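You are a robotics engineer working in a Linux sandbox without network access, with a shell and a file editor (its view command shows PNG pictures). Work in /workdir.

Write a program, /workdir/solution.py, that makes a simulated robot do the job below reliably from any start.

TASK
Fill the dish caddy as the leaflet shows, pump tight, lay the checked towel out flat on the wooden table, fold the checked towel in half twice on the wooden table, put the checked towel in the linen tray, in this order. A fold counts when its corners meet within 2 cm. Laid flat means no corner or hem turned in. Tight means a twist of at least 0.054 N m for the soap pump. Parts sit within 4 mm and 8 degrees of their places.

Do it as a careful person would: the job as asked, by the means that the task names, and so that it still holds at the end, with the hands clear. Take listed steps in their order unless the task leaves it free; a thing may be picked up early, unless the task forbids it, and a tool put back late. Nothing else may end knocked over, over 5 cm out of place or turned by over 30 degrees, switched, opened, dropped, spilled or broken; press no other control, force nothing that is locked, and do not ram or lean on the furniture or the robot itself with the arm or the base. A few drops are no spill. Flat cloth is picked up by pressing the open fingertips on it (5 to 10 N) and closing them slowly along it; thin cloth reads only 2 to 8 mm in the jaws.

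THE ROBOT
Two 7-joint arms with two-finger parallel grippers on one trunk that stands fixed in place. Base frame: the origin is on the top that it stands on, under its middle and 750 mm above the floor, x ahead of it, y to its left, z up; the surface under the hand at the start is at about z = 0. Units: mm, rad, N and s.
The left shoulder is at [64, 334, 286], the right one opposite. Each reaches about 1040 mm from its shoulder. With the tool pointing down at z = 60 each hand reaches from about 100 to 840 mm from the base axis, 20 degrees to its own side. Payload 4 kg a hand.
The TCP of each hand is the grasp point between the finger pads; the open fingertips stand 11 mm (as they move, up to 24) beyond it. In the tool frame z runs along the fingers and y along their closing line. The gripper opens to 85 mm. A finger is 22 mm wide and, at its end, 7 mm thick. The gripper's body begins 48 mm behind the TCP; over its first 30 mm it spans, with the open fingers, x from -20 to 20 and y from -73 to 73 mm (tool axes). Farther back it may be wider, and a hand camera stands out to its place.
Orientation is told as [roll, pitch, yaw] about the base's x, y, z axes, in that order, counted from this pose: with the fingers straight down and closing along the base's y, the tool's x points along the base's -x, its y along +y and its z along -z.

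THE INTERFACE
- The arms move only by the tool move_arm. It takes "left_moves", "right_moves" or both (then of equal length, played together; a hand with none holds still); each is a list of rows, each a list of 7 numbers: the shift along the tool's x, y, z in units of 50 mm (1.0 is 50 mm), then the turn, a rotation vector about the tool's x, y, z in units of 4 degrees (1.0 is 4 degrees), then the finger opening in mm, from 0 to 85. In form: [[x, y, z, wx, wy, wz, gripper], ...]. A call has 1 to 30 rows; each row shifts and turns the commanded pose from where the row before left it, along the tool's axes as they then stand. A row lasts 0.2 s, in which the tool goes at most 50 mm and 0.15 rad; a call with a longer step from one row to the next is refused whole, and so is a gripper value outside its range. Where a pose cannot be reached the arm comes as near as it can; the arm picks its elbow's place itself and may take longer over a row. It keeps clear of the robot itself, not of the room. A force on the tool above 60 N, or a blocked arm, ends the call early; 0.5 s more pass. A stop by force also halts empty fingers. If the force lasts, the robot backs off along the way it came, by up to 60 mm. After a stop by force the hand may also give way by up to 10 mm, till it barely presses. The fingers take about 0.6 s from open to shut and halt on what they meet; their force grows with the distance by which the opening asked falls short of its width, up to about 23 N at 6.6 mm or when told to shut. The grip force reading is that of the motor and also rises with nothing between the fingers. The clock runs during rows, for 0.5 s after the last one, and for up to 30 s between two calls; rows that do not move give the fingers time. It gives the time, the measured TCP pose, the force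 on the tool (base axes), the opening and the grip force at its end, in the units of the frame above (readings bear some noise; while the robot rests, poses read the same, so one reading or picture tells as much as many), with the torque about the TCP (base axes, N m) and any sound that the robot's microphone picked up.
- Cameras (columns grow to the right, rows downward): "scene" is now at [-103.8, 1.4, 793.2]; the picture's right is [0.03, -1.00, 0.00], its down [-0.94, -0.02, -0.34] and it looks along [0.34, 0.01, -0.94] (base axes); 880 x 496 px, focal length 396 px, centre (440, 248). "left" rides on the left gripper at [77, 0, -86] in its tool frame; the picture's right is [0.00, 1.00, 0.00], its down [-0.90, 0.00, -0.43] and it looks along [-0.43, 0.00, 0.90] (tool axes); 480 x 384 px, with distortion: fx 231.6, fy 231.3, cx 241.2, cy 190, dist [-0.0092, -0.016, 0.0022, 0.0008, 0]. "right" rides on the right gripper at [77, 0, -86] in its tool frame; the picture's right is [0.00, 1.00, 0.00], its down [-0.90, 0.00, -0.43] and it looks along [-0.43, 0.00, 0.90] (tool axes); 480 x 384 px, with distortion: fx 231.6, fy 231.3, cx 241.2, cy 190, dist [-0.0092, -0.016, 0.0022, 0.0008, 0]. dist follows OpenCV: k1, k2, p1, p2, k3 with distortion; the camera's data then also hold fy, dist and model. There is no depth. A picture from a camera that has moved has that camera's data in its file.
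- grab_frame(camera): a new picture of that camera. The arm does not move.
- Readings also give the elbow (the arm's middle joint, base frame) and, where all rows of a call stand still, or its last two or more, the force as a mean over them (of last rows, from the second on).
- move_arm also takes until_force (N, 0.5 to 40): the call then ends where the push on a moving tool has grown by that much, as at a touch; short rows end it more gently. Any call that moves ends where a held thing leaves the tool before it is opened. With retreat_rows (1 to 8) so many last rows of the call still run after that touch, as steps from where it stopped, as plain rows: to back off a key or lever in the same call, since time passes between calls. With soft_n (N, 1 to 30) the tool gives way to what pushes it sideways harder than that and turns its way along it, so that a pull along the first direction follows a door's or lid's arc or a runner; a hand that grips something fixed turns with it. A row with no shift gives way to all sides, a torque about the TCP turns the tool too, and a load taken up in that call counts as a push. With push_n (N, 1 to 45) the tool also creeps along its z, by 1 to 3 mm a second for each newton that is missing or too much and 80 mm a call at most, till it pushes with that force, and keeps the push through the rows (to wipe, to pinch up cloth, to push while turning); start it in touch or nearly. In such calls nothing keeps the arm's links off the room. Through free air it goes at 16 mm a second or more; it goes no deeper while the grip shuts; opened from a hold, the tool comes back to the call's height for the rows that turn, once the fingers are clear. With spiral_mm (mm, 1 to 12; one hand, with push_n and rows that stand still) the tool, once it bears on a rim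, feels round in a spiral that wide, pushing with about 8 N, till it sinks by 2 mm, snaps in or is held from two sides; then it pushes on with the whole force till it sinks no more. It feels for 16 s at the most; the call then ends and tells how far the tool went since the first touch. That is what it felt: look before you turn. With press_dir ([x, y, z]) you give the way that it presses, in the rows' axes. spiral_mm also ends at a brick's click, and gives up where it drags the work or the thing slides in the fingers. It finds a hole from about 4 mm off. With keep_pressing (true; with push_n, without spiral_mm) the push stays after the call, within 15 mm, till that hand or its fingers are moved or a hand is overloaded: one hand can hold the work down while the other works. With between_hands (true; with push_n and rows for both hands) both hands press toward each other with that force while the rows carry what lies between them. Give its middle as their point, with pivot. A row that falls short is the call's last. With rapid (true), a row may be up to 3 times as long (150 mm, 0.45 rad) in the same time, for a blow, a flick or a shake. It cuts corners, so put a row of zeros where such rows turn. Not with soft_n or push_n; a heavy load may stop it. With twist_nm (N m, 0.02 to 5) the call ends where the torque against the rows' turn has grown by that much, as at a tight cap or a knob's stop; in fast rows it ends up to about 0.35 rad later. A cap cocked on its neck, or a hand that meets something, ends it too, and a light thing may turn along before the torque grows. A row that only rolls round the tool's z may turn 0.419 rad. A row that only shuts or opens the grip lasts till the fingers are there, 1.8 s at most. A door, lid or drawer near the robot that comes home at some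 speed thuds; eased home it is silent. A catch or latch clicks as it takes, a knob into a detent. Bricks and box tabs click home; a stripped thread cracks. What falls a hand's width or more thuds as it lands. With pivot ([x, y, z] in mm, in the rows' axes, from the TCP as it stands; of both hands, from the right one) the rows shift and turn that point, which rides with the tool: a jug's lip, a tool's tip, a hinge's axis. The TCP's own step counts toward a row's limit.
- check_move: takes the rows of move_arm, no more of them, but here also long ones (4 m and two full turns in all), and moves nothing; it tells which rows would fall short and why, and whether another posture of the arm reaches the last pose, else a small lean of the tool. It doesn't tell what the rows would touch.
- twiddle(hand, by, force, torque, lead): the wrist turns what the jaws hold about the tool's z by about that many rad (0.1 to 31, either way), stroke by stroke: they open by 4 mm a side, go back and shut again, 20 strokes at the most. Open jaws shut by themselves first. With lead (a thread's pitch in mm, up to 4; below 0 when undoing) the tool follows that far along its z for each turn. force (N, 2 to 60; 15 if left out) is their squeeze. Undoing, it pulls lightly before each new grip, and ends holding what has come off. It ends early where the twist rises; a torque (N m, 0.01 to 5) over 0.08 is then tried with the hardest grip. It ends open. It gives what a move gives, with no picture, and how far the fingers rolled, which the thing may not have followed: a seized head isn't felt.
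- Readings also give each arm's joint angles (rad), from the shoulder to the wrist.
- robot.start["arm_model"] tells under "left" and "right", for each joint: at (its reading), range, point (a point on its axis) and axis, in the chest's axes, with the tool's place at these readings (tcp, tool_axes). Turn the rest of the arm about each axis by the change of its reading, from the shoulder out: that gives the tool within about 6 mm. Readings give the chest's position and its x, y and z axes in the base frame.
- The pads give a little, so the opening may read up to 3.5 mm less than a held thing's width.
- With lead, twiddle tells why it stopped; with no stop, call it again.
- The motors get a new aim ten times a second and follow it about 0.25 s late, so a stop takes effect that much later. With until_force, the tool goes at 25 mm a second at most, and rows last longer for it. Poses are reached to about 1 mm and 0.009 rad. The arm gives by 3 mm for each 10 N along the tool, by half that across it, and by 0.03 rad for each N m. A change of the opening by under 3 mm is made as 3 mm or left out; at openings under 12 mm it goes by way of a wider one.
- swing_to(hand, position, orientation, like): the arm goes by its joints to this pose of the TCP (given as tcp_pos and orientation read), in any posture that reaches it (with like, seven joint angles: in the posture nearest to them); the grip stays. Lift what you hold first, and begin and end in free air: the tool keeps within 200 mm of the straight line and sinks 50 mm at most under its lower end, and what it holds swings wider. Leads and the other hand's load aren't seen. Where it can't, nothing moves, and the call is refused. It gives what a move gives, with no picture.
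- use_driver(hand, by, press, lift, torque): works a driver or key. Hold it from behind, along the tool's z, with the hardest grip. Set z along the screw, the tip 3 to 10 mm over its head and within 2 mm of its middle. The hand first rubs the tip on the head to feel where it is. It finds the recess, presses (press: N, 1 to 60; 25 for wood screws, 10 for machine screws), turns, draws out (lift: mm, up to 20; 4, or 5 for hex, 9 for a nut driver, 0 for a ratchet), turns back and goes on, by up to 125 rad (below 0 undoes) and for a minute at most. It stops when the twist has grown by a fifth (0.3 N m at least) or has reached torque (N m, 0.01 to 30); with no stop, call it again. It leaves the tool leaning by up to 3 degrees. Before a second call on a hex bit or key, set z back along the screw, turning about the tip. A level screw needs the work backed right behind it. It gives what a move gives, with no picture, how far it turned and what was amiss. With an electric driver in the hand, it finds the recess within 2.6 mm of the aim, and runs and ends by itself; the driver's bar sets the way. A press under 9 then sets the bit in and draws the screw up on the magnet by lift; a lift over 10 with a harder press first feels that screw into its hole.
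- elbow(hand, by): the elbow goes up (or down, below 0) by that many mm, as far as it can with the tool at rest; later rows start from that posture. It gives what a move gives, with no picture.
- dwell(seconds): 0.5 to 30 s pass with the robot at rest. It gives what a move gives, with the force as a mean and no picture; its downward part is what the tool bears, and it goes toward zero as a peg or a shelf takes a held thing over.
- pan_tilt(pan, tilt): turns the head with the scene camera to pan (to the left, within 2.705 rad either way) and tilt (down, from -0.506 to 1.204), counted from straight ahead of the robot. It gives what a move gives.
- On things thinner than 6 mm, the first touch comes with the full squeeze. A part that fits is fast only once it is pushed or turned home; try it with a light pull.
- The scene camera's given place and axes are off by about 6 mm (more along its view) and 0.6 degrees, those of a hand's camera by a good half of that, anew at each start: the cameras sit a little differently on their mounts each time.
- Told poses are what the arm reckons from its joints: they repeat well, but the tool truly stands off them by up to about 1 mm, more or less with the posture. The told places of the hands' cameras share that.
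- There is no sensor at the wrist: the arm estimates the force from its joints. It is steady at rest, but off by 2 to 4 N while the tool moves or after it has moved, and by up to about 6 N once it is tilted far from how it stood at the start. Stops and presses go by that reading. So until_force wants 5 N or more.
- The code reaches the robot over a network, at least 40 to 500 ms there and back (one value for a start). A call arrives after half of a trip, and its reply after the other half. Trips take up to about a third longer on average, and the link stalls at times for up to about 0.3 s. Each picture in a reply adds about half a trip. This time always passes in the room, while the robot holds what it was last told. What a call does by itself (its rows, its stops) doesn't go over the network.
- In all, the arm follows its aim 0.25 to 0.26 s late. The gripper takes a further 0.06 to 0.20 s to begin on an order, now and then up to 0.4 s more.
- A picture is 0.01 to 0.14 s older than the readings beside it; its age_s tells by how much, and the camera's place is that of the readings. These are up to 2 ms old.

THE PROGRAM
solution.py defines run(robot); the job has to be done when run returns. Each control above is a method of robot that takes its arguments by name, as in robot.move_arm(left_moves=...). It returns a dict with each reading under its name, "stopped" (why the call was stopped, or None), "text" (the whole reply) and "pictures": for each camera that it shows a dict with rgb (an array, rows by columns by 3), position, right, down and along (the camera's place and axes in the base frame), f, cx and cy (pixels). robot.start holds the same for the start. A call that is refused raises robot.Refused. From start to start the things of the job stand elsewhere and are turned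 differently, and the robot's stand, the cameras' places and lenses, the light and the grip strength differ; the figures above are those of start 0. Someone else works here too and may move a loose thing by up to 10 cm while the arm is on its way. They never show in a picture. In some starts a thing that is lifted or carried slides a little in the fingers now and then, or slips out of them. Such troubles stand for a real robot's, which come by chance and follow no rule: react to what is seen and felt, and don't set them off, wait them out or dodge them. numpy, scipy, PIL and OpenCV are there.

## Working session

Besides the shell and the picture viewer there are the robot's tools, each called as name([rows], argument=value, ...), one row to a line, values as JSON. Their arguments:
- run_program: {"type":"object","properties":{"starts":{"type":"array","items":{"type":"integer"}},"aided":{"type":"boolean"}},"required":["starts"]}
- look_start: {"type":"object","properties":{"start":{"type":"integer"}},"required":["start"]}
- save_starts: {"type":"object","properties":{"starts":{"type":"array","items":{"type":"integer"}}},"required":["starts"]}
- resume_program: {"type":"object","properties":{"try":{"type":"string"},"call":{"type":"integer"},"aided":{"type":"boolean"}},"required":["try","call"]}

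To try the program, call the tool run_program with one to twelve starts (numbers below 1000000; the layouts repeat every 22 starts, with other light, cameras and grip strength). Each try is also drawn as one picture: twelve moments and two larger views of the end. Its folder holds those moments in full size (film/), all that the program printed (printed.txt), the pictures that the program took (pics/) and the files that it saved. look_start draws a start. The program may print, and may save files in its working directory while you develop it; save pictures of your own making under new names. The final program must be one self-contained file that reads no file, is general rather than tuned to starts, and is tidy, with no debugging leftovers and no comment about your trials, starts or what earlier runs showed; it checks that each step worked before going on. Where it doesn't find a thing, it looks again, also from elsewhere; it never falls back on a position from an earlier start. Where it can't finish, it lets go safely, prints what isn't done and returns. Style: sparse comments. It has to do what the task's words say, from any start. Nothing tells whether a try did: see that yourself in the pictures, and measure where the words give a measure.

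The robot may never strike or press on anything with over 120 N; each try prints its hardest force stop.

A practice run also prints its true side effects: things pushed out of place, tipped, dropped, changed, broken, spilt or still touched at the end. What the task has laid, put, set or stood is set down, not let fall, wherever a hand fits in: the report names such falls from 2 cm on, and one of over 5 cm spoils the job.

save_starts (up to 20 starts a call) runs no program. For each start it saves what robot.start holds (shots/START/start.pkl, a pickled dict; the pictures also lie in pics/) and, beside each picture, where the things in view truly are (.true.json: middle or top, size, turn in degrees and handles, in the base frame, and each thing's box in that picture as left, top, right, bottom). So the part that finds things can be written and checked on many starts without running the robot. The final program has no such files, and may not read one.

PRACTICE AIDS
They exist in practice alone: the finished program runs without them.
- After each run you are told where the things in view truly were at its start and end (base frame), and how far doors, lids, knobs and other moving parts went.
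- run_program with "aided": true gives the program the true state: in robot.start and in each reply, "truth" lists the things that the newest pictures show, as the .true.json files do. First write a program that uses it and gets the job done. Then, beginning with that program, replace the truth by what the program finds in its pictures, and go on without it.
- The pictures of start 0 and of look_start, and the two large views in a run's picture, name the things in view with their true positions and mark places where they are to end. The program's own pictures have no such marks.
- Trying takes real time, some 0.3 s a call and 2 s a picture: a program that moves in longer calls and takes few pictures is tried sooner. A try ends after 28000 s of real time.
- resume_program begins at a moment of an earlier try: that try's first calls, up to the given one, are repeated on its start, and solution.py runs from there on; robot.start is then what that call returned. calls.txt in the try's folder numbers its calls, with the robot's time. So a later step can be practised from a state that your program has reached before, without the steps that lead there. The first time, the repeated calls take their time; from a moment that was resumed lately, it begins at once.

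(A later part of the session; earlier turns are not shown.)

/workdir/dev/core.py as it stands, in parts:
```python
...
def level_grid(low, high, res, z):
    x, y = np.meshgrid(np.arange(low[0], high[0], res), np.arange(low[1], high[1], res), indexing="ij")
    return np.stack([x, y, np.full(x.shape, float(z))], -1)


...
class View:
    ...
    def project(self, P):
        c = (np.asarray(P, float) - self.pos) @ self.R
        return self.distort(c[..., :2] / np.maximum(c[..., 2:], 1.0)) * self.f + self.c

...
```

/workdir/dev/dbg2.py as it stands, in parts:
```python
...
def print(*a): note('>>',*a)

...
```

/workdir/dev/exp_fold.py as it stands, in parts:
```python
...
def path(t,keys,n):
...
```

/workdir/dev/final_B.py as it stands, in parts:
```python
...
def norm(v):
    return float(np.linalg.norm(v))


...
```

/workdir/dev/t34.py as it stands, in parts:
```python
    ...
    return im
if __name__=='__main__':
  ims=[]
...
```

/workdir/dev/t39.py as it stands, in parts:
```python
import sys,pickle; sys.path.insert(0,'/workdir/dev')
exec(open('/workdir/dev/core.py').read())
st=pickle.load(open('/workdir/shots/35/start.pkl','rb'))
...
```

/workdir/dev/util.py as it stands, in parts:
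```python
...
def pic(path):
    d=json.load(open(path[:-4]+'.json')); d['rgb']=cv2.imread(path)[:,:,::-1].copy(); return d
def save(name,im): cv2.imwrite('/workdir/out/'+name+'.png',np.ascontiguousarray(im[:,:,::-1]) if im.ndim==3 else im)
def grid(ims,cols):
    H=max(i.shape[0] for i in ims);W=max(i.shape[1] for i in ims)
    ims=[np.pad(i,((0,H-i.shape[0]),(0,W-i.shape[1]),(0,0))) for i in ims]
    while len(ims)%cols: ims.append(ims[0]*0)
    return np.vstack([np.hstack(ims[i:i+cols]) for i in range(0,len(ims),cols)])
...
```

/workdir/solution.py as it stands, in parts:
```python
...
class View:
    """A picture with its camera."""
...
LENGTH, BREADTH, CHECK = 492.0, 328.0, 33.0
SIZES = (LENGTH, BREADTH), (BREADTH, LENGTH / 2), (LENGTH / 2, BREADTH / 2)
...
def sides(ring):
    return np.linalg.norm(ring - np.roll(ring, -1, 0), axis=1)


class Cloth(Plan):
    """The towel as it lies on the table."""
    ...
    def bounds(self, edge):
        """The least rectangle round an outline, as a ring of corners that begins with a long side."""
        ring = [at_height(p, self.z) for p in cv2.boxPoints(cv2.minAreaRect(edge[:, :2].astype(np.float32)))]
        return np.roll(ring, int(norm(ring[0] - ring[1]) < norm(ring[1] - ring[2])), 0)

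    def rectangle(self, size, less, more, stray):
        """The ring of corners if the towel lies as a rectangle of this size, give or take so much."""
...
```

run_program(starts=[78,79,80,81,82,83,84,85,86,87,88,89])

```text
start 78: the program ran to its end; ended at 3822 s after 2006 calls; force stops 0; side effects: towel tray was pushed out of place; picture: runs/111_start78/film.png
truly, at the start (base frame, mm): drip cup middle [506.0, -645.0, 23.0], turned 42.0 degrees; palm brush middle [385.0, -629.0, 41.0], turned 60.0 degrees; dish sponge middle [513.0, -440.0, 33.0], turned -174.0 degrees; soap flask middle [390.0, -560.0, 57.0], turned 90.0 degrees; soap pump middle [445.0, -507.0, 20.0], turned 173.0 degrees; checked towel middle [353.0, -195.0, 17.0], its own corners [[434.0, -273.0, 1.0], [441.0, -175.0, 4.0], [202.0, -182.0, 2.0], [306.0, -155.0, 26.0]], 23% lying open; wooden table top [165.0, -230.0, 0.0], turned -90.0 degrees; towel tray top [353.0, 107.0, 4.0], turned 108.0 degrees; caddy board middle [365.0, -560.0, 35.0], turned 90.0 degrees; dish caddy middle [260.0, -560.0, 22.0], turned 90.0 degrees; linen tray middle [353.0, 107.0, 14.0], turned 108.0 degrees
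truly, at the end (base frame, mm): drip cup middle [255.0, -624.0, 29.0], turned 40.0 degrees; palm brush middle [255.0, -623.0, 51.0], turned 59.0 degrees; dish sponge middle [257.0, -565.0, 40.0], turned -92.0 degrees; soap flask middle [259.0, -492.0, 63.0], turned 86.0 degrees; soap pump middle [267.0, -493.0, 90.0], turned 83.0 degrees; checked towel middle [413.0, -5.0, 4.0], its own corners [[544.0, 54.0, 1.0], [536.0, 53.0, 15.0], [547.0, 49.0, 8.0], [544.0, 55.0, 7.0]], 26% lying open; wooden table top [165.0, -230.0, 0.0], turned -90.0 degrees; towel tray top [386.0, 371.0, 4.0], turned 90.0 degrees; linen tray middle [386.0, 371.0, 14.0], turned 90.0 degrees; caddy board middle [365.0, -560.0, 35.0], turned 90.0 degrees; dish caddy middle [256.0, -560.0, 22.0], turned 88.0 degrees
towel: the fingers missed the cloth
towel: the left hand fell short of its goal
towel: the fingers missed the cloth
towel: the fingers missed the cloth
towel: the fingers missed the cloth
towel: the fingers missed the cloth
towel: the fingers missed the cloth
towel: the fingers missed the cloth
towel: the fingers missed the cloth
Stopped: the towel could not be put away.
Not done: putting it in the tray

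start 79: the program ran to its end; ended at 1103 s after 558 calls; force stops 0; side effects: none; picture: runs/111_start79/film.png
truly, at the start (base frame, mm): drip cup middle [375.0, -665.0, 23.0], turned 4.0 degrees; palm brush middle [421.0, -393.0, 22.0], turned 177.0 degrees; dish sponge middle [503.0, -409.0, 14.0], turned -91.0 degrees; soap flask middle [470.0, -669.0, 57.0], turned -13.0 degrees; soap pump middle [323.0, -529.0, 20.0], turned 167.0 degrees; checked towel middle [254.0, -256.0, 19.0], its own corners [[301.0, -340.0, 1.0], [350.0, -249.0, 20.0], [135.0, -198.0, 8.0], [119.0, -196.0, 17.0]], 23% lying open; wooden table top [165.0, -230.0, 0.0], turned -90.0 degrees; towel tray top [335.0, 101.0, 4.0], turned 94.0 degrees; caddy board middle [365.0, -560.0, 35.0], turned 90.0 degrees; dish caddy middle [260.0, -560.0, 22.0], turned 90.0 degrees; linen tray middle [335.0, 101.0, 14.0], turned 94.0 degrees; caddy leaflet middle [63.0, -680.0, 133.0], turned 83.0 degrees
truly, at the end (base frame, mm): drip cup middle [260.0, -624.0, 29.0], turned -10.0 degrees; palm brush middle [260.0, -625.0, 51.0], turned -146.0 degrees; dish sponge middle [261.0, -565.0, 40.0], turned 90.0 degrees; soap flask middle [260.0, -491.0, 63.0], turned -2.0 degrees; soap pump middle [268.0, -492.0, 90.0], turned 83.0 degrees; checked towel middle [329.0, 109.0, 8.0], its own corners [[215.0, 188.0, 11.0], [207.0, 188.0, 6.0], [208.0, 188.0, 5.0], [215.0, 180.0, 12.0]], 26% lying open; wooden table top [165.0, -230.0, 0.0], turned -90.0 degrees; towel tray top [335.0, 100.0, 4.0], turned 93.0 degrees; caddy board middle [365.0, -561.0, 35.0], turned 90.0 degrees; dish caddy middle [260.0, -559.0, 22.0], turned 90.0 degrees; linen tray middle [335.0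, 100.0, 14.0], turned 93.0 degrees
The caddy is filled, and the towel lies folded in the linen tray.

start 80: the program ran to its end; ended at 1091 s after 564 calls; force stops 0; side effects: none; picture: runs/111_start80/film.png
truly, at the start (base frame, mm): drip cup middle [467.0, -589.0, 23.0], turned 174.0 degrees; palm brush middle [413.0, -436.0, 38.0], turned 32.0 degrees; dish sponge middle [405.0, -669.0, 34.0], turned -151.0 degrees; soap flask middle [349.0, -572.0, 57.0], turned 132.0 degrees; soap pump middle [352.0, -455.0, 20.0], turned -49.0 degrees; checked towel middle [340.0, -213.0, 19.0], its own corners [[382.0, -313.0, 1.0], [411.0, -209.0, 1.0], [206.0, -163.0, 1.0], [330.0, -127.0, 19.0]], 22% lying open; wooden table top [165.0, -230.0, 0.0], turned -90.0 degrees; towel tray top [321.0, 143.0, 4.0], turned 74.0 degrees; linen tray middle [321.0, 143.0, 14.0], turned 74.0 degrees; caddy board middle [365.0, -560.0, 35.0], turned 90.0 degrees; dish caddy middle [260.0, -560.0, 22.0], turned 90.0 degrees
truly, at the end (base frame, mm): drip cup middle [260.0, -623.0, 29.0], turned 174.0 degrees; palm brush middle [260.0, -623.0, 51.0], turned 33.0 degrees; dish sponge middle [262.0, -564.0, 40.0], turned -90.0 degrees; soap flask middle [261.0, -491.0, 63.0], turned 177.0 degrees; soap pump middle [269.0, -491.0, 90.0], turned 88.0 degrees; checked towel middle [314.0, 150.0, 7.0], its own corners [[224.0, 256.0, 10.0], [229.0, 266.0, 5.0], [229.0, 265.0, 7.0], [231.0, 264.0, 8.0]], 26% lying open; wooden table top [165.0, -230.0, 0.0], turned -90.0 degrees; towel tray top [320.0, 142.0, 4.0], turned 74.0 degrees; caddy board middle [365.0, -560.0, 35.0], turned 90.0 degrees; dish caddy middle [260.0, -559.0, 22.0], turned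 90.0 degrees; linen tray middle [320.0, 142.0, 14.0], turned 74.0 degrees
pump: the fingers met something on the way to the pump
The caddy is filled, and the towel lies folded in the linen tray.

start 81: the program ran to its end; ended at 1127 s after 546 calls; force stops 0; side effects: none; picture: runs/111_start81/film.png
truly, at the start (base frame, mm): drip cup middle [518.0, -596.0, 23.0], turned 108.0 degrees; palm brush middle [436.0, -539.0, 41.0], turned 14.0 degrees; dish sponge middle [391.0, -649.0, 34.0], turned 178.0 degrees; soap flask middle [365.0, -551.0, 57.0], turned -175.0 degrees; soap pump middle [335.0, -460.0, 18.0], turned 132.0 degrees; checked towel middle [337.0, -186.0, 17.0], its own corners [[368.0, -277.0, 1.0], [423.0, -202.0, 9.0], [205.0, -114.0, 3.0], [258.0, -71.0, 39.0]], 24% lying open; wooden table top [165.0, -230.0, 0.0], turned -90.0 degrees; towel tray top [342.0, 159.0, 4.0], turned 89.0 degrees; caddy board middle [365.0, -560.0, 35.0], turned 90.0 degrees; dish caddy middle [260.0, -560.0, 22.0], turned 90.0 degrees; linen tray middle [342.0, 159.0, 14.0], turned 89.0 degrees
truly, at the end (base frame, mm): drip cup middle [261.0, -623.0, 29.0], turned 109.0 degrees; palm brush middle [260.0, -623.0, 51.0], turned 14.0 degrees; dish sponge middle [261.0, -564.0, 40.0], turned 90.0 degrees; soap flask middle [260.0, -491.0, 63.0], turned 178.0 degrees; soap pump middle [268.0, -492.0, 90.0], turned 85.0 degrees; checked towel middle [337.0, 170.0, 7.0], its own corners [[219.0, 252.0, 5.0], [223.0, 246.0, 14.0], [224.0, 253.0, 10.0], [218.0, 252.0, 7.0]], 26% lying open; wooden table top [165.0, -230.0, 0.0], turned -90.0 degrees; towel tray top [341.0, 159.0, 4.0], turned 90.0 degrees; caddy board middle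 [365.0, -560.0, 35.0], turned 90.0 degrees; dish caddy middle [260.0, -559.0, 22.0], turned 90.0 degrees; linen tray middle [341.0, 159.0, 14.0], turned 90.0 degrees
towel: the fingers missed the cloth
towel: the fingers missed the cloth
The caddy is filled, and the towel lies folded in the linen tray.

start 82: the program ran to its end; ended at 1540 s after 696 calls; force stops 0; side effects: none; picture: runs/111_start82/film.png
truly, at the start (base frame, mm): drip cup middle [503.0, -606.0, 23.0], turned 60.0 degrees; palm brush middle [471.0, -383.0, 38.0], turned -46.0 degrees; dish sponge middle [417.0, -603.0, 34.0], turned -100.0 degrees; soap flask middle [403.0, -481.0, 57.0], turned -179.0 degrees; soap pump middle [528.0, -484.0, 14.0], turned 46.0 degrees; checked towel middle [364.0, -156.0, 18.0], its own corners [[448.0, -215.0, 1.0], [462.0, -116.0, 11.0], [223.0, -130.0, 1.0], [283.0, -206.0, 7.0]], 26% lying open; wooden table top [165.0, -180.0, 0.0], turned -90.0 degrees; towel tray top [298.0, 118.0, 4.0], turned 89.0 degrees; linen tray middle [298.0, 118.0, 14.0], turned 89.0 degrees; caddy board middle [365.0, -510.0, 35.0], turned 90.0 degrees; dish caddy middle [260.0, -510.0, 22.0], turned 90.0 degrees; caddy leaflet middle [52.0, -609.0, 133.0], turned 89.0 degrees
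truly, at the end (base frame, mm): drip cup middle [259.0, -574.0, 29.0], turned 45.0 degrees; palm brush middle [258.0, -573.0, 51.0], turned -43.0 degrees; dish sponge middle [260.0, -513.0, 40.0], turned -90.0 degrees; soap flask middle [259.0, -441.0, 63.0], turned 178.0 degrees; soap pump middle [268.0, -441.0, 90.0], turned 88.0 degrees; checked towel middle [295.0, 129.0, 8.0], its own corners [[178.0, 213.0, 10.0], [185.0, 206.0, 17.0], [188.0, 215.0, 15.0], [179.0, 215.0, 11.0]], 26% lying open; wooden table top [165.0, -180.0, 0.0], turned -90.0 degrees; towel tray top [299.0, 120.0, 4.0], turned 89.0 degrees; caddy board middle [365.0, -510.0, 35.0], turned 90.0 degrees; dish caddy middle [260.0, -509.0, 22.0], turned 90.0 degrees
The caddy is filled, and the towel lies folded in the linen tray.

start 83: the program ran to its end; ended at 1266 s after 616 calls; force stops 0; side effects: none; picture: runs/111_start83/film.png
truly, at the start (base frame, mm): drip cup middle [537.0, -567.0, 21.0], turned 40.0 degrees; palm brush middle [500.0, -459.0, 41.0], turned -36.0 degrees; dish sponge middle [378.0, -647.0, 34.0], turned -77.0 degrees; soap flask middle [450.0, -558.0, 57.0], turned -56.0 degrees; soap pump middle [419.0, -492.0, 20.0], turned 100.0 degrees; checked towel middle [277.0, -191.0, 19.0], its own corners [[309.0, -286.0, 1.0], [372.0, -231.0, 14.0], [154.0, -107.0, 1.0], [177.0, -204.0, 6.0]], 22% lying open; wooden table top [165.0, -230.0, 0.0], turned -90.0 degrees; towel tray top [315.0, 63.0, 4.0], turned 91.0 degrees; caddy board middle [365.0, -560.0, 35.0], turned 90.0 degrees; dish caddy middle [260.0, -560.0, 22.0], turned 90.0 degrees; linen tray middle [315.0, 63.0, 14.0], turned 91.0 degrees
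truly, at the end (base frame, mm): drip cup middle [258.0, -621.0, 29.0], turned -4.0 degrees; palm brush middle [259.0, -622.0, 51.0], turned -37.0 degrees; dish sponge middle [258.0, -563.0, 40.0], turned -91.0 degrees; soap flask middle [260.0, -489.0, 63.0], turned -93.0 degrees; soap pump middle [268.0, -490.0, 90.0], turned 86.0 degrees; checked towel middle [311.0, 72.0, 8.0], its own corners [[193.0, 149.0, 16.0], [189.0, 148.0, 16.0], [187.0, 146.0, 5.0], [199.0, 147.0, 16.0]], 26% lying open; wooden table top [165.0, -230.0, 0.0], turned -90.0 degrees; towel tray top [315.0, 64.0, 4.0], turned 90.0 degrees; caddy board middle [365.0, -560.0, 35.0], turned 90.0 degrees; dish caddy middle [258.0, -557.0, 22.0], turned 89.0 degrees
towel: stopped in row 7 (left hand): the held thing left the tool; the commanded pose is now the measured one
The caddy is filled, and the towel lies folded in the linen tray.

start 84: the program ran to its end; ended at 3499 s after 1772 calls; force stops 0; side effects: none; picture: runs/111_start84/film.png
truly, at the start (base frame, mm): drip cup middle [480.0, -620.0, 23.0], turned 90.0 degrees; palm brush middle [475.0, -433.0, 37.0], turned -145.0 degrees; dish sponge middle [377.0, -540.0, 34.0], turned -40.0 degrees; soap flask middle [473.0, -539.0, 57.0], turned -139.0 degrees; soap pump middle [348.0, -431.0, 20.0], turned 35.0 degrees; checked towel middle [284.0, -217.0, 18.0], its own corners [[310.0, -309.0, 1.0], [369.0, -235.0, 1.0], [173.0, -147.0, 1.0], [156.0, -154.0, 6.0]], 24% lying open; wooden table top [165.0, -230.0, 0.0], turned -90.0 degrees; towel tray top [339.0, 113.0, 4.0], turned 88.0 degrees; caddy board middle [365.0, -560.0, 35.0], turned 90.0 degrees; dish caddy middle [260.0, -560.0,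 22.0], turned 90.0 degrees; linen tray middle [339.0, 113.0, 14.0], turned 88.0 degrees
truly, at the end (base frame, mm): drip cup middle [260.0, -626.0, 29.0], turned 90.0 degrees; palm brush middle [259.0, -625.0, 51.0], turned -147.0 degrees; dish sponge middle [259.0, -565.0, 40.0], turned -90.0 degrees; soap flask middle [259.0, -493.0, 63.0], turned 178.0 degrees; soap pump middle [267.0, -493.0, 90.0], turned 88.0 degrees; checked towel middle [331.0, 121.0, 8.0], its own corners [[220.0, 208.0, 12.0], [224.0, 213.0, 14.0], [224.0, 214.0, 5.0], [219.0, 201.0, 15.0]], 26% lying open; wooden table top [165.0, -230.0, 0.0], turned -90.0 degrees; towel tray top [340.0, 113.0, 4.0], turned 87.0 degrees; caddy board middle [365.0, -560.0, 35.0], turned 90.0 degrees; dish caddy middle [259.0, -561.0, 22.0], turned 90.0 degrees; linen tray middle [340.0, 113.0, 14.0], turned 87.0 degrees
towel: the fingers missed the cloth
towel: the fingers missed the cloth
towel: the fingers missed the cloth
towel: the fingers missed the cloth
towel: stopped in row 4 (right hand): the held thing left the tool; the commanded pose is now the measured one
towel: stopped in row 6 (left hand): the held thing left the tool; the commanded pose is now the measured one
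towel: the fingers missed the cloth
The caddy is filled, and the towel lies folded in the linen tray.

start 85: the program ran to its end; ended at 1426 s after 648 calls; force stops 0; side effects: none; picture: runs/111_start85/film.png
truly, at the start (base frame, mm): drip cup middle [522.0, -608.0, 23.0], turned -4.0 degrees; palm brush middle [443.0, -554.0, 41.0], turned -73.0 degrees; dish sponge middle [421.0, -676.0, 33.0], turned 145.0 degrees; soap flask middle [435.0, -387.0, 23.0], turned 18.0 degrees; soap pump middle [360.0, -456.0, 12.0], turned 174.0 degrees; checked towel middle [243.0, -218.0, 19.0], its own corners [[282.0, -324.0, 1.0], [339.0, -228.0, 6.0], [109.0, -164.0, 1.0], [119.0, -182.0, 2.0]], 24% lying open; wooden table top [165.0, -230.0, 0.0], turned -90.0 degrees; towel tray top [370.0, 95.0, 4.0], turned 81.0 degrees; caddy board middle [365.0, -560.0, 35.0], turned 90.0 degrees; dish caddy middle [260.0, -560.0, 22.0], turned 90.0 degrees; linen tray middle [370.0, 95.0, 14.0], turned 81.0 degrees; caddy leaflet middle [77.0, -668.0, 133.0], turned 86.0 degrees
truly, at the end (base frame, mm): drip cup middle [260.0, -622.0, 29.0], turned 30.0 degrees; palm brush middle [260.0, -623.0, 51.0], turned -177.0 degrees; dish sponge middle [261.0, -564.0, 40.0], turned 90.0 degrees; soap flask middle [260.0, -491.0, 63.0], turned 88.0 degrees; soap pump middle [268.0, -491.0, 90.0], turned 87.0 degrees; checked towel middle [365.0, 103.0, 8.0], its own corners [[259.0, 198.0, 5.0], [258.0, 187.0, 21.0], [257.0, 195.0, 9.0], [258.0, 199.0, 7.0]], 26% lying open; wooden table top [165.0, -230.0, 0.0], turned -90.0 degrees; towel tray top [370.0, 96.0, 4.0], turned 81.0 degrees; caddy board middle [365.0, -560.0, 35.0], turned 90.0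 degrees; dish caddy middle [260.0, -559.0, 22.0], turned 90.0 degrees; linen tray middle [370.0, 96.0, 14.0], turned 81.0 degrees
drip cup: stopped in row 2 (right hand): the held thing left the tool; the commanded pose is now the measured one
palm brush: stopped in row 2 (right hand): the held thing left the tool; the commanded pose is now the measured one
towel: the fingers missed the cloth
towel: the fingers missed the cloth
The caddy is filled, and the towel lies folded in the linen tray.

start 86: the program ran to its end; ended at 1249 s after 595 calls; force stops 0; side effects: none; picture: runs/111_start86/film.png
truly, at the start (base frame, mm): drip cup middle [517.0, -660.0, 23.0], turned 48.0 degrees; palm brush middle [471.0, -498.0, 41.0], turned -23.0 degrees; dish sponge middle [346.0, -664.0, 34.0], turned -122.0 degrees; soap flask middle [395.0, -538.0, 57.0], turned -35.0 degrees; soap pump middle [396.0, -450.0, 12.0], turned -131.0 degrees; checked towel middle [305.0, -192.0, 20.0], its own corners [[327.0, -290.0, 1.0], [383.0, -212.0, 2.0], [188.0, -97.0, 1.0], [189.0, -140.0, 1.0]], 23% lying open; wooden table top [165.0, -230.0, 0.0], turned -90.0 degrees; towel tray top [301.0, 169.0, 4.0], turned 84.0 degrees; caddy board middle [365.0, -560.0, 35.0], turned 90.0 degrees; dish caddy middle [260.0, -560.0, 22.0], turned 90.0 degrees; linen tray middle [301.0, 169.0, 14.0], turned 84.0 degrees
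truly, at the end (base frame, mm): drip cup middle [260.0, -623.0, 29.0], turned 48.0 degrees; palm brush middle [261.0, -624.0, 51.0], turned -23.0 degrees; dish sponge middle [261.0, -564.0, 40.0], turned -91.0 degrees; soap flask middle [260.0, -491.0, 63.0], turned -2.0 degrees; soap pump middle [269.0, -491.0, 90.0], turned 90.0 degrees; checked towel middle [299.0, 177.0, 7.0], its own corners [[191.0, 273.0, 5.0], [198.0, 268.0, 11.0], [198.0, 276.0, 8.0], [190.0, 275.0, 6.0]], 26% lying open; wooden table top [165.0, -230.0, 0.0], turned -90.0 degrees; towel tray top [300.0, 168.0, 4.0], turned 84.0 degrees; caddy board middle [365.0, -560.0, 35.0], turned 90.0 degrees; dish caddy middle [260.0, -559.0, 22.0], turned 90.0 degrees; linen tray middle [300.0, 168.0, 14.0], turned 84.0 degrees
towel: the fingers missed the cloth
The caddy is filled, and the towel lies folded in the linen tray.

start 87: the program ran to its end; ended at 1450 s after 680 calls; force stops 0; side effects: none; picture: runs/111_start87/film.png
truly, at the start (base frame, mm): drip cup middle [497.0, -633.0, 23.0], turned 174.0 degrees; palm brush middle [517.0, -540.0, 41.0], turned -125.0 degrees; dish sponge middle [383.0, -712.0, 14.0], turned 96.0 degrees; soap flask middle [365.0, -545.0, 57.0], turned 155.0 degrees; soap pump middle [506.0, -460.0, 18.0], turned 61.0 degrees; checked towel middle [370.0, -204.0, 19.0], its own corners [[418.0, -291.0, 1.0], [470.0, -203.0, 16.0], [243.0, -159.0, 1.0], [325.0, -187.0, 23.0]], 23% lying open; wooden table top [165.0, -230.0, 0.0], turned -90.0 degrees; towel tray top [308.0, 145.0, 4.0], turned 73.0 degrees; dish caddy middle [260.0, -560.0, 22.0], turned 90.0 degrees; caddy board middle [365.0, -560.0, 35.0], turned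 90.0 degrees; caddy leaflet middle [62.0, -686.0, 133.0], turned 88.0 degrees; linen tray middle [308.0, 145.0, 14.0], turned 73.0 degrees
truly, at the end (base frame, mm): drip cup middle [261.0, -622.0, 29.0], turned 175.0 degrees; palm brush middle [261.0, -621.0, 51.0], turned -124.0 degrees; dish sponge middle [260.0, -562.0, 40.0], turned 90.0 degrees; soap flask middle [259.0, -489.0, 63.0], turned 178.0 degrees; soap pump middle [268.0, -490.0, 90.0], turned 84.0 degrees; checked towel middle [304.0, 151.0, 8.0], its own corners [[218.0, 265.0, 9.0], [217.0, 262.0, 12.0], [211.0, 257.0, 15.0], [217.0, 264.0, 5.0]], 26% lying open; wooden table top [165.0, -230.0, 0.0], turned -90.0 degrees; towel tray top [308.0, 146.0, 4.0], turned 73.0 degrees; caddy board middle [365.0, -559.0, 35.0], turned 90.0 degrees; dish caddy middle [260.0, -557.0, 22.0], turned 90.0 degrees; linen tray middle [308.0, 146.0, 14.0], turned 73.0 degrees
towel: stopped in row 12 (right hand): the held thing left the tool; the commanded pose is now the measured one
The caddy is filled, and the towel lies folded in the linen tray.

start 88: the program ran to its end; ended at 1292 s after 672 calls; force stops 0; side effects: none; picture: runs/111_start88/film.png
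truly, at the start (base frame, mm): drip cup middle [484.0, -642.0, 23.0], turned -109.0 degrees; palm brush middle [516.0, -540.0, 41.0], turned -167.0 degrees; dish sponge middle [353.0, -680.0, 32.0], turned -57.0 degrees; soap flask middle [346.0, -587.0, 57.0], turned 87.0 degrees; soap pump middle [433.0, -488.0, 20.0], turned -148.0 degrees; checked towel middle [363.0, -236.0, 21.0], its own corners [[432.0, -297.0, 1.0], [440.0, -201.0, 21.0], [220.0, -204.0, 1.0], [291.0, -288.0, 1.0]], 20% lying open; wooden table top [165.0, -230.0, 0.0], turned -90.0 degrees; towel tray top [382.0, 102.0, 4.0], turned 89.0 degrees; caddy leaflet middle [35.0, -664.0, 133.0], turned 89.0 degrees; dish caddy middle [260.0, -560.0, 22.0], turned 90.0 degrees; linen tray middle [382.0, 102.0, 14.0], turned 89.0 degrees; caddy board middle [365.0, -560.0, 35.0], turned 90.0 degrees
truly, at the end (base frame, mm): drip cup middle [261.0, -622.0, 29.0], turned -109.0 degrees; palm brush middle [260.0, -621.0, 51.0], turned -167.0 degrees; dish sponge middle [262.0, -563.0, 40.0], turned -90.0 degrees; soap flask middle [260.0, -489.0, 63.0], turned 88.0 degrees; soap pump middle [268.0, -490.0, 90.0], turned 86.0 degrees; checked towel middle [377.0, 108.0, 8.0], its own corners [[266.0, 193.0, 10.0], [262.0, 195.0, 8.0], [264.0, 195.0, 5.0], [264.0, 184.0, 13.0]], 26% lying open; wooden table top [165.0, -230.0, 0.0], turned -90.0 degrees; towel tray top [381.0, 102.0, 4.0], turned 89.0 degrees; caddy board middle [365.0, -560.0, 35.0], turned 90.0 degrees; dish caddy middle [260.0, -557.0, 22.0], turned 90.0 degrees; linen tray middle [381.0, 102.0, 14.0], turned 89.0 degrees
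The caddy is filled, and the towel lies folded in the linen tray.

start 89: the program ran to its end; ended at 1109 s after 519 calls; force stops 0; side effects: none; picture: runs/111_start89/film.png
truly, at the start (base frame, mm): drip cup middle [511.0, -626.0, 23.0], turned 0.0 degrees; palm brush middle [338.0, -488.0, 41.0], turned -78.0 degrees; dish sponge middle [444.0, -470.0, 34.0], turned -78.0 degrees; soap flask middle [536.0, -430.0, 53.0], turned 66.0 degrees; soap pump middle [405.0, -580.0, 20.0], turned 25.0 degrees; checked towel middle [367.0, -182.0, 20.0], its own corners [[379.0, -284.0, 1.0], [458.0, -228.0, 6.0], [250.0, -94.0, 1.0], [249.0, -77.0, 16.0]], 22% lying open; wooden table top [165.0, -230.0, 0.0], turned -90.0 degrees; towel tray top [357.0, 117.0, 4.0], turned 93.0 degrees; caddy board middle [365.0, -560.0, 35.0], turned 90.0 degrees; dish caddy middle [260.0, -560.0, 22.0], turned 90.0 degrees; linen tray middle [357.0, 117.0, 14.0], turned 93.0 degrees
truly, at the end (base frame, mm): drip cup middle [260.0, -623.0, 29.0], turned -1.0 degrees; palm brush middle [259.0, -624.0, 51.0], turned -79.0 degrees; dish sponge middle [261.0, -565.0, 40.0], turned -91.0 degrees; soap flask middle [262.0, -492.0, 63.0], turned 86.0 degrees; soap pump middle [270.0, -492.0, 90.0], turned 86.0 degrees; checked towel middle [354.0, 127.0, 8.0], its own corners [[230.0, 201.0, 5.0], [235.0, 192.0, 11.0], [235.0, 202.0, 9.0], [230.0, 202.0, 7.0]], 26% lying open; wooden table top [165.0, -230.0, 0.0], turned -90.0 degrees; towel tray top [356.0, 117.0, 4.0], turned 94.0 degrees; caddy board middle [366.0, -560.0, 35.0], turned 90.0 degrees; dish caddy middle [261.0, -560.0, 22.0], turned 89.0 degrees; linen tray middle [356.0, 117.0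, 14.0], turned 94.0 degrees
sponge: the sponge is not between the fingers
The caddy is filled, and the towel lies folded in the linen tray.
```

```bash
cd /workdir; md5sum solution.py dev/final_B.py; python3 - <<'E'
import numpy as np
C={79:[[215,188,11],[207,188,6],[208,188,5],[215,180,12]],80:[[224,256,10],[229,266,5],[229,265,7],[231,264,8]],81:[[219,252,5],[223,246,14],[224,253,10],[218,252,7]],82:[[178,213,10],[185,206,17],[188,215,15],[179,215,11]],83:[[193,149,16],[189,148,16],[187,146,5],[199,147,16]],84:[[220,208,12],[224,213,14],[224,214,5],[219,201,15]],85:[[259,198,5],[258,187,21],[257,195,9],[258,199,7]],86:[[191,273,5],[198,268,11],[198,276,8],[190,275,6]],87:[[218,265,9],[217,262,12],[211,257,15],[217,264,5]],88:[[266,193,10],[262,195,8],[264,195,5],[264,184,13]],89:[[230,201,5],[235,192,11],[235,202,9],[230,202,7]]}
for k,c in C.items():
    c=np.array(c,float); d=c[:,None]-c[None]; print(k,'3D %.1f'%np.linalg.norm(d,axis=2).max(),'level %.1f'%np.linalg.norm(d[...,:2],axis=2).max())
E
ls runs/111_start79; head -5 runs/111_start79/calls.txt; ls runs/111_start79/pics | grep scene.png | tr '\n' ' '; cat runs/111_start79/printed.txt; cat dev/util.py; grep -c . runs/111_start78/calls.txt
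```

```text
bcbb63d00d2e2670814693da9b96f6ab  solution.py
bcbb63d00d2e2670814693da9b96f6ab  dev/final_B.py
79 3D 12.8 level 11.3
80 3D 12.2 level 11.2
81 3D 11.5 level 7.8
82 3D 12.4 level 10.8
83 3D 16.3 level 12.0
84 3D 17.1 level 13.9
85 3D 19.4 level 12.0
86 3D 11.7 level 10.6
87 3D 13.6 level 10.6
88 3D 13.6 level 11.2
89 3D 11.9 level 11.2
calls.txt
film
film.png
pics
printed.txt
solution.py
1 6.6 s move_arm
2 8.0 s move_arm
3 11.3 s move_arm
4 11.3 s grab_frame
5 12.9 s move_arm
000_scene.png 322_scene.png 328_scene.png 330_scene.png 340_scene.png 343_scene.png 356_scene.png 359_scene.png 373_scene.png 376_scene.png 385_scene.png 387_scene.png 393_scene.png 396_scene.png 405_scene.png 407_scene.png 409_scene.png 415_scene.png 418_scene.png 425_scene.png 428_scene.png 437_scene.png 447_scene.png 450_scene.png 466_scene.png 469_scene.png 477_scene.png 482_scene.png 490_scene.png 494_scene.png 510_scene.png 514_scene.png 523_scene.png 528_scene.png 537_scene.png 540_scene.png 548_scene.png 552_scene.png 560_scene.png 570_scene.png 573_scene.png 592_scene.png 602_scene.png The caddy is filled, and the towel lies folded in the linen tray.
import sys,pickle,json,glob,os; sys.path.insert(0,'/workdir/dev')
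import numpy as np, cv2
def pic(path):
    d=json.load(open(path[:-4]+'.json')); d['rgb']=cv2.imread(path)[:,:,::-1].copy(); return d
def save(name,im): cv2.imwrite('/workdir/out/'+name+'.png',np.ascontiguousarray(im[:,:,::-1]) if im.ndim==3 else im)
def grid(ims,cols):
    H=max(i.shape[0] for i in ims);W=max(i.shape[1] for i in ims)
    ims=[np.pad(i,((0,H-i.shape[0]),(0,W-i.shape[1]),(0,0))) for i in ims]
    while len(ims)%cols: ims.append(ims[0]*0)
    return np.vstack([np.hstack(ims[i:i+cols]) for i in range(0,len(ims),cols)])
def picfile(run,k):
    d=sorted(glob.glob('/workdir/runs/'+run+'*'))[0]
    F=[f for f in sorted(glob.glob(d+'/pics/*.png'),key=lambda f:int(os.path.basename(f).split('_')[0])) if not os.path.basename(f).startswith('000')]
    G=[int(l.split()[0]) for l in open(d+'/calls.txt') if 'grab_frame' in l]; G=G[len(G)-len(F):]
    return F[int(np.argmin(np.abs(np.array(G)-k-0.6)))] if k>=0 else F[k]
2006
```

```bash
cd /workdir/dev; cat > t43.py <<'E'
from util import *
import pickle
exec(open('/workdir/solution.py').read())
s=int(sys.argv[1]); d=f'/workdir/runs/111_start{s}'; mid=5 if s%22 in (11,16) else -45
F=sorted([f for f in glob.glob(d+'/pics/*_scene.png') if not os.path.basename(f).startswith('000')],key=lambda f:int(os.path.basename(f).split('_')[0]))
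out=[]
for f in F:
    try:
        c=Cloth(View(pic(f)),(100,mid-390),(626,mid+400))
        out.append((f,c.area/LENGTH/BREADTH,len(c.corners),sides(c.bounds(c.edge))[:2],[c.rectangle(S,(25,25),(20,20),13) is not None for S in SIZES]))
    except Exception as e: out.append((f,0,0,(0,0),[0,0,0]))
pickle.dump(out,open(f'/workdir/out/seq{s}.pkl','wb'))
print(s,' '.join(f"{os.path.basename(f).split('_')[0]}:{a:.2f}{''.join('FHQ'[i] for i in range(3) if r[i])}" for f,a,n,b,r in out))
E
time (for s in 78 84 79 80 81 82 83 85 86 87 88 89; do echo $s; done | OMP_NUM_THREADS=1 xargs -P2 -n1 python3 t43.py)
```

```text
84 296:0.24 302:0.24 304:0.24 314:0.24 317:0.23 331:0.28 334:0.28 343:0.39 349:0.47 352:0.47 361:0.44 367:0.53 370:0.53 384:0.98F 387:0.98F 394:1.01F 397:1.01F 404:1.01F 407:0.95 416:1.01F 419:1.01F 428:1.02F 437:1.01F 440:1.01 449:1.01F 452:1.01F 463:0.95 466:0.95 475:0.74 477:0.70 479:0.76 485:0.83 488:0.83 499:0.81 502:0.81 516:1.00F 519:0.92 528:1.01F 531:1.00 538:1.01F 541:0.93 550:1.00F 553:1.00F 562:0.72 564:0.76 566:0.82 574:0.91 577:0.90 591:1.00F 594:0.92 603:1.00F 606:1.00 615:1.00F 625:1.01F 628:0.84 643:0.51H 646:0.48 654:0.51H 660:0.51H 668:0.50H 671:0.50H 690:0.27Q 693:0.27Q 706:0.17 709:0.17 722:0.21 725:0.21 738:0.18 741:0.18 754:0.20 757:0.20 770:0.30 773:0.30 782:0.44 784:0.45 790:0.54 793:0.54 802:0.44 804:0.45 806:0.45 815:0.51 818:0.48 829:0.50 832:0.47 841:0.48 843:0.58 845:0.51 847:0.48 854:0.65 857:0.63 866:0.55 868:0.59 870:0.56 879:0.73 882:0.72 891:0.50 893:0.59 895:0.47 902:0.77 905:0.77 914:0.68 916:0.73 918:0.73 924:0.79 928:0.80 943:0.98F 946:0.99F 953:1.00F 956:1.00 965:1.01F 974:1.01F 977:1.01F 986:1.00F 989:1.01F 998:1.00F 1001:0.82 1016:0.51H 1019:0.48 1027:0.51H 1032:0.51H 1040:0.50H 1044:0.50H 1062:0.27Q 1066:0.27Q 1075:0.27Q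 1080:0.27Q 1089:0.27Q 1093:0.27Q 1106:0.15 1109:0.14 1122:0.16 1125:0.16 1138:0.34 1141:0.34 1150:0.41 1156:0.49 1159:0.49 1168:0.68 1170:0.68 1172:0.77 1174:0.77 1182:0.90 1185:0.90 1196:0.90 1201:0.78 1210:0.90 1213:0.78 1222:0.90 1225:0.79 1234:0.90 1237:0.90 1246:0.68 1248:0.79 1250:0.77 1258:0.86 1263:0.86 1278:0.95 1281:0.92 1291:0.91 1294:0.91 1303:0.74 1305:0.76 1307:0.82 1315:0.90 1318:0.91 1332:1.00F 1336:0.90 1345:1.00F 1348:1.01F 1355:1.01F 1358:0.91 1367:1.01F 1370:1.02F 1386:0.32 1389:0.32 1398:0.44 1404:0.54 1407:0.54 1416:0.64 1418:0.62 1420:0.52 1428:0.73 1431:0.73 1448:0.40 1451:0.40 1460:0.41 1466:0.47 1469:0.47 1478:0.75 1480:0.73 1482:0.69 1489:0.80 1492:0.79 1506:1.00F 1510:0.90 1519:1.01F 1522:1.02F 1529:1.01F 1532:0.91 1541:1.01F 1544:1.02F 1555:0.97F 1558:0.98F 1572:0.97F 1575:0.87 1584:0.94 1587:0.94 1596:0.77 1598:0.72 1600:0.79 1606:0.82 1609:0.82 1623:1.00F 1626:0.99 1635:1.01F 1644:1.01F 1647:1.02F 1656:1.01F 1659:1.02F 1668:1.01F 1671:0.82 1686:0.51H 1689:0.48 1697:0.51H 1702:0.51H 1712:0.51H 1715:0.51H 1733:0.26Q 1737:0.25Q 1746:0.26Q 1751:0.26 1760:0.25Q 1765:0.24Q 1773:0.25Q 1783:0.25Q 1786:0.25Q 1804:0.28 1814:0.28
79 322:0.23 328:0.23 330:0.23 340:0.23 343:0.23 356:0.25 359:0.25 373:0.37 376:0.37 385:0.46 387:0.46 393:0.52 396:0.52 405:0.74 407:0.85 409:0.86 415:0.98F 418:0.97 425:0.99F 428:0.98 437:0.99F 447:0.99F 450:0.80 466:0.50H 469:0.48 477:0.50H 482:0.50H 490:0.50H 494:0.50H 510:0.25Q 514:0.25Q 523:0.25Q 528:0.26Q 537:0.25Q 540:0.25Q 548:0.25Q 552:0.25Q 560:0.25Q 570:0.25Q 573:0.25Q 592:0.30 602:0.30
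78 266:0.23 272:0.23 274:0.23 284:0.23 288:0.03 302:0.38 305:0.38 314:0.34 320:0.49 324:0.49 341:0.93 344:0.93 358:0.97 361:0.93 372:0.56 375:0.56 386:0.56 389:0.51 399:0.57 402:0.58 415:0.31 418:0.31 427:0.40 433:0.48 436:0.48 445:0.70 447:0.78 449:0.77 451:0.75 458:0.81 461:0.81 475:0.93 478:0.86 487:0.93 490:0.94 497:0.95 500:0.89 509:0.91 512:0.91 521:0.58 523:0.61 525:0.56 532:0.82 535:0.82 549:0.99F 552:0.98 561:0.99F 570:0.99F 573:1.00F 582:1.00F 585:0.81 600:0.50H 603:0.48 611:0.50H 616:0.50H 625:0.50H 628:0.50H 648:0.25Q 653:0.24Q 662:0.25Q 667:0.25 676:0.25Q 679:0.25Q 687:0.24Q 690:0.25Q 703:0.27 706:0.27 719:0.23 722:0.23 735:0.30 738:0.30 749:0.31 752:0.30 761:0.46 763:0.51 765:0.46 776:0.65 779:0.64 788:0.50 790:0.49 792:0.48 798:0.54 801:0.54 810:0.46 817:0.51 820:0.52 829:0.68 831:0.65 833:0.76 839:0.87 842:0.87 856:0.97 860:0.86 869:0.90 872:0.90 879:0.97F 882:0.88 891:0.97F 894:0.93 905:0.96 908:0.96 917:0.70 919:0.70 921:0.58 931:0.87 934:0.87 948:0.97F 951:0.92 961:0.99F 964:0.99 973:0.99F 982:0.99F 985:0.81 1000:0.50H 1003:0.48 1011:0.50H 1017:0.50H 1025:0.50H 1028:0.50H 1047:0.26Q 1052:0.25Q 1061:0.26Q 1065:0.26 1075:0.25Q 1078:0.25Q 1086:0.25Q 1089:0.25Q 1102:0.27 1105:0.27 1118:0.39 1121:0.39 1130:0.45 1132:0.46 1138:0.51 1141:0.51 1152:0.51 1155:0.51 1164:0.59 1166:0.55 1168:0.49 1175:0.64 1178:0.64 1189:0.65 1192:0.65 1201:0.59 1203:0.66 1205:0.57 1212:0.71 1216:0.71 1225:0.56 1227:0.66 1229:0.54 1237:0.75 1241:0.75 1252:0.75 1255:0.75 1264:0.64 1266:0.65 1268:0.55 1277:0.69 1280:0.69 1295:0.28 1298:0.28 1307:0.44 1309:0.44 1315:0.49 1318:0.49 1329:0.51 1332:0.51 1341:0.71 1343:0.62 1345:0.72 1351:0.76 1354:0.64 1363:0.79 1366:0.79 1380:0.97F 1383:0.93 1393:0.81 1396:0.81 1405:0.70 1407:0.69 1409:0.81 1417:0.89 1420:0.89 1434:0.98F 1438:0.88 1447:0.98F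 1450:0.98F 1457:0.98F 1460:0.88 1469:0.98F 1472:0.99F 1486:0.98F 1489:0.88 1498:0.98F 1501:0.99F 1508:0.98F 1511:0.87 1520:0.99F 1523:0.99F 1532:0.71 1534:0.69 1536:0.60 1542:0.87 1545:0.87 1559:0.97F 1562:0.89 1571:0.98F 1574:0.98F 1581:0.98F 1584:0.91 1593:0.99F 1596:0.99F 1607:0.97F 1610:0.94 1626:1.00F 1629:0.99 1638:1.00F 1649:1.00F 1652:1.00F 1661:1.00F 1664:0.80 1679:0.50H 1682:0.48 1690:0.50H 1696:0.50H 1704:0.49H 1707:0.49H 1725:0.26Q 1728:0.25Q 1736:0.26Q 1740:0.25 1749:0.25Q 1752:0.24 1759:0.25Q 1762:0.24 1769:0.25Q 1772:0.24 1781:0.25Q 1784:0.24 1791:0.25Q 1794:0.24 1801:0.25Q 1804:0.24 1811:0.25Q 1814:0.24 1821:0.25Q 1824:0.24 1831:0.25Q 1834:0.24 1841:0.25Q 1844:0.24 1851:0.25Q 1854:0.24 1861:0.25Q 1864:0.24 1871:0.25Q 1874:0.24 1883:0.25Q 1886:0.24 1893:0.25Q 1896:0.24 1903:0.25Q 1906:0.24 1913:0.25Q 1916:0.24 1923:0.25Q 1926:0.24 1933:0.25Q 1936:0.24 1943:0.25Q 1946:0.24 1953:0.25Q 1956:0.24 1963:0.25Q 1966:0.24 1973:0.25Q 1976:0.24 1985:0.25Q 1988:0.24 1995:0.25Q 1998:0.24 2005:0.25Q 2008:0.24 2015:0.25Q 2018:0.24 2025:0.25Q 2028:0.24 2035:0.25Q 2038:0.24 2045:0.25Q 2046:0.25Q
80 319:0.22 325:0.22 327:0.22 337:0.22 340:0.22 353:0.33 356:0.33 365:0.40 371:0.49 374:0.49 383:0.70 385:0.80 387:0.77 395:0.84 398:0.84 412:0.99 415:0.93 425:0.99F 428:0.98 435:1.01F 439:1.01F 448:1.00 456:1.01F 459:0.81 474:0.51H 477:0.49 485:0.51H 491:0.51H 499:0.51H 503:0.51H 520:0.25Q 523:0.25Q 533:0.25Q 537:0.25 546:0.25Q 551:0.25Q 559:0.25Q 569:0.25Q 572:0.25Q 597:0.30 607:0.31
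81 274:0.24 280:0.24 282:0.24 292:0.24 295:0.24 309:0.33 312:0.33 321:0.68 323:0.59 329:0.75 332:0.74 343:0.73 346:0.73 360:0.99F 363:1.00F 370:0.98F 373:0.99F 380:0.98F 383:0.99F 390:0.98F 393:0.98 404:0.97F 407:0.96 421:1.01F 424:1.01 433:1.02F 442:1.02F 445:0.83 461:0.51H 464:0.49 472:0.51H 477:0.52H 485:0.51H 489:0.51H 507:0.27Q 512:0.26Q 521:0.27Q 525:0.27Q 535:0.25Q 539:0.25Q 547:0.25Q 557:0.25Q 560:0.25Q 578:0.29 588:0.32
82 308:0.26 314:0.26 316:0.26 326:0.26 329:0.26 343:0.27 346:0.27 355:0.24 361:0.28 364:0.28 378:0.30 381:0.30 390:0.40 396:0.49 399:0.49 408:0.43 410:0.44 412:0.44 420:0.50 423:0.50 432:0.45 440:0.54 443:0.54 452:0.38 454:0.39 460:0.43 463:0.42 472:0.41 474:0.41 482:0.50 485:0.50 494:0.33 502:0.43 505:0.43 518:0.34 521:0.34 530:0.53 536:0.57 539:0.57 548:0.70 550:0.87 552:0.69 560:1.01F 563:1.01 572:0.97 583:1.03F 586:1.00 595:1.03F 598:0.83 613:0.52H 616:0.43 624:0.52H 629:0.52H 639:0.52H 642:0.52H 658:0.27Q 662:0.27Q 671:0.27Q 676:0.27Q 685:0.26Q 689:0.26Q 700:0.26Q 710:0.26Q 713:0.26 731:0.32 741:0.32
83 270:0.22 276:0.22 278:0.22 282:0.13 296:0.23 306:0.23 309:0.23 322:0.33 325:0.32 334:0.43 336:0.43 343:0.54 346:0.54 355:0.41 357:0.43 363:0.56 366:0.55 375:0.57 377:0.58 379:0.46 388:0.74 391:0.74 407:0.34 410:0.34 419:0.48 421:0.47 428:0.58 431:0.58 440:0.66 442:0.76 444:0.75 446:0.74 452:0.88 455:0.88 469:0.98F 472:0.95 482:0.99F 485:0.98 494:0.99F 502:0.99F 505:0.79 520:0.51H 523:0.48 531:0.51H 535:0.50H 543:0.51H 546:0.50H 565:0.26Q 570:0.25Q 579:0.26Q 583:0.26 593:0.25Q 598:0.24Q 606:0.25Q 618:0.25Q 622:0.25Q 646:0.30 656:0.30
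86 337:0.22 343:0.22 345:0.22 355:0.22 358:0.22 371:0.33 374:0.33 383:0.44 385:0.45 391:0.54 394:0.54 403:0.62 405:0.71 407:0.60 414:0.83 417:0.84 428:0.84 431:0.85 445:0.97F 448:0.88 457:0.98F 460:0.99 469:0.99F 478:1.00F 481:1.00F 490:1.00F 493:0.80 509:0.50H 512:0.48 520:0.50H 525:0.50H 535:0.50H 538:0.50H 556:0.26Q 559:0.25Q 567:0.26Q 572:0.25 581:0.25Q 585:0.24 593:0.24Q 603:0.24Q 606:0.24Q 630:0.31 640:0.31
85 330:0.24 336:0.24 338:0.24 348:0.24 351:0.24 364:0.32 367:0.32 376:0.45 382:0.55 385:0.55 394:0.37 396:0.38 398:0.38 405:0.42 408:0.41 420:0.42 423:0.40 436:0.42 439:0.41 448:0.38 454:0.46 457:0.46 466:0.69 468:0.73 470:0.78 476:0.88 479:0.79 488:0.88 491:0.88 505:1.01F 508:1.01 517:1.02F 526:1.03F 529:1.03F 538:1.02F 541:0.84 556:0.52H 559:0.48 567:0.52H 573:0.52H 582:0.52H 586:0.52H 604:0.26Q 608:0.27Q 618:0.26Q 622:0.27Q 632:0.25Q 638:0.25Q 647:0.26Q 659:0.26Q 663:0.26 681:0.30 691:0.32
88 421:0.20 427:0.20 429:0.20 439:0.20 443:0.00 456:0.31 459:0.30 468:0.51 470:0.48 476:0.58 479:0.57 488:0.43 490:0.43 496:0.49 499:0.49 508:0.54 510:0.61 512:0.51 520:0.83 523:0.83 537:0.95 540:0.90 547:0.98F 550:0.99 559:0.99F 570:0.99F 573:0.80 588:0.50H 591:0.48 599:0.50H 605:0.50H 613:0.50H 617:0.50H 634:0.24Q 637:0.24Q 645:0.24Q 649:0.24 658:0.24Q 663:0.24Q 672:0.24Q 682:0.24Q 685:0.24Q 709:0.27 719:0.27
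87 309:0.24 315:0.24 317:0.24 327:0.24 330:0.24 344:0.29 347:0.29 356:0.44 358:0.45 364:0.57 367:0.57 381:1.01F 384:0.92 393:1.01F 396:1.02F 403:1.03F 406:0.95 415:1.03F 418:1.03 427:1.03F 436:1.03F 439:1.04F 448:1.03F 451:1.03 460:1.03F 463:1.03F 472:0.57 474:0.68 476:0.56 483:0.81 486:0.81 503:0.34 506:0.34 515:0.42 521:0.45 524:0.45 533:0.69 535:0.83 537:0.83 539:0.81 547:1.02F 550:0.99 560:1.02F 569:1.02F 572:0.80 587:0.52H 590:0.49 598:0.52H 604:0.52H 614:0.51H 617:0.51H 635:0.27Q 639:0.26Q 648:0.27Q 653:0.26 662:0.26Q 667:0.25Q 675:0.26Q 685:0.26Q 689:0.26Q 713:0.30 723:0.31
89 286:0.24 292:0.24 294:0.24 304:0.24 307:0.24 321:0.41 324:0.41 333:0.48 339:0.55 342:0.55 351:0.71 353:0.78 355:0.82 357:0.82 363:0.90 366:0.90 380:1.04F 383:1.04 393:1.04F 402:1.06F 405:1.06F 414:1.06F 417:0.87 433:0.53H 436:0.51 444:0.53H 450:0.54H 458:0.53H 462:0.53H 479:0.27Q 482:0.27 490:0.27Q 494:0.27Q 503:0.26Q 507:0.26Q 515:0.26Q 525:0.26Q 528:0.26Q 553:0.31 563:0.33
real	0m37.313s
user	1m6.064s
sys	0m5.355s
```

```bash
cd /workdir/dev; cat > t44.py <<'E'
from util import *
exec(open('/workdir/dev/core.py').read())
def top(s,k,x0,x1,y0,y1,res):
    v=View(pic(f'/workdir/runs/111_start{s}/pics/{k:03d}_scene.png')); uv=v.project(level_grid((x0,y0),(x1,y1),res,3)[::-1,::-1]).astype(np.float32)
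    im=cv2.remap(v.rgb,uv[...,0],uv[...,1],cv2.INTER_CUBIC); cv2.putText(im,f'{s}:{k}',(3,16),0,.6,(255,0,0),2); return im
if __name__=='__main__':
    K={79:(447,477,523,602),80:(456,485,533,607),81:(442,472,521,588),82:(595,624,671,741),83:(502,531,579,656),84:(1668,1697,1746,1814),85:(538,567,618,691),86:(490,520,567,640),87:(569,598,648,723),88:(570,599,645,719),89:(414,444,490,563)}
    m=lambda s:50*(s==82)
    save('flat',grid([top(s,k[0],180,600,-340+m(s),250+m(s),1.25) for s,k in K.items()],4))
    save('half',grid([top(s,k[1],160,580,-130+m(s),200+m(s),1.0) for s,k in K.items()],6))
    save('quarter',grid([top(s,k[2],215,465,-165,165,0.75) for s,k in K.items()],4))
    save('end',grid([cv2.putText(pic(f'/workdir/runs/111_start{s}/pics/{k[3]:03d}_scene.png')['rgb'][120:340,230:760].copy(),str(s),(3,16),0,.6,(255,0,0),2) for s,k in K.items()],3))
E
python3 t44.py
```

```text
(no output)
```

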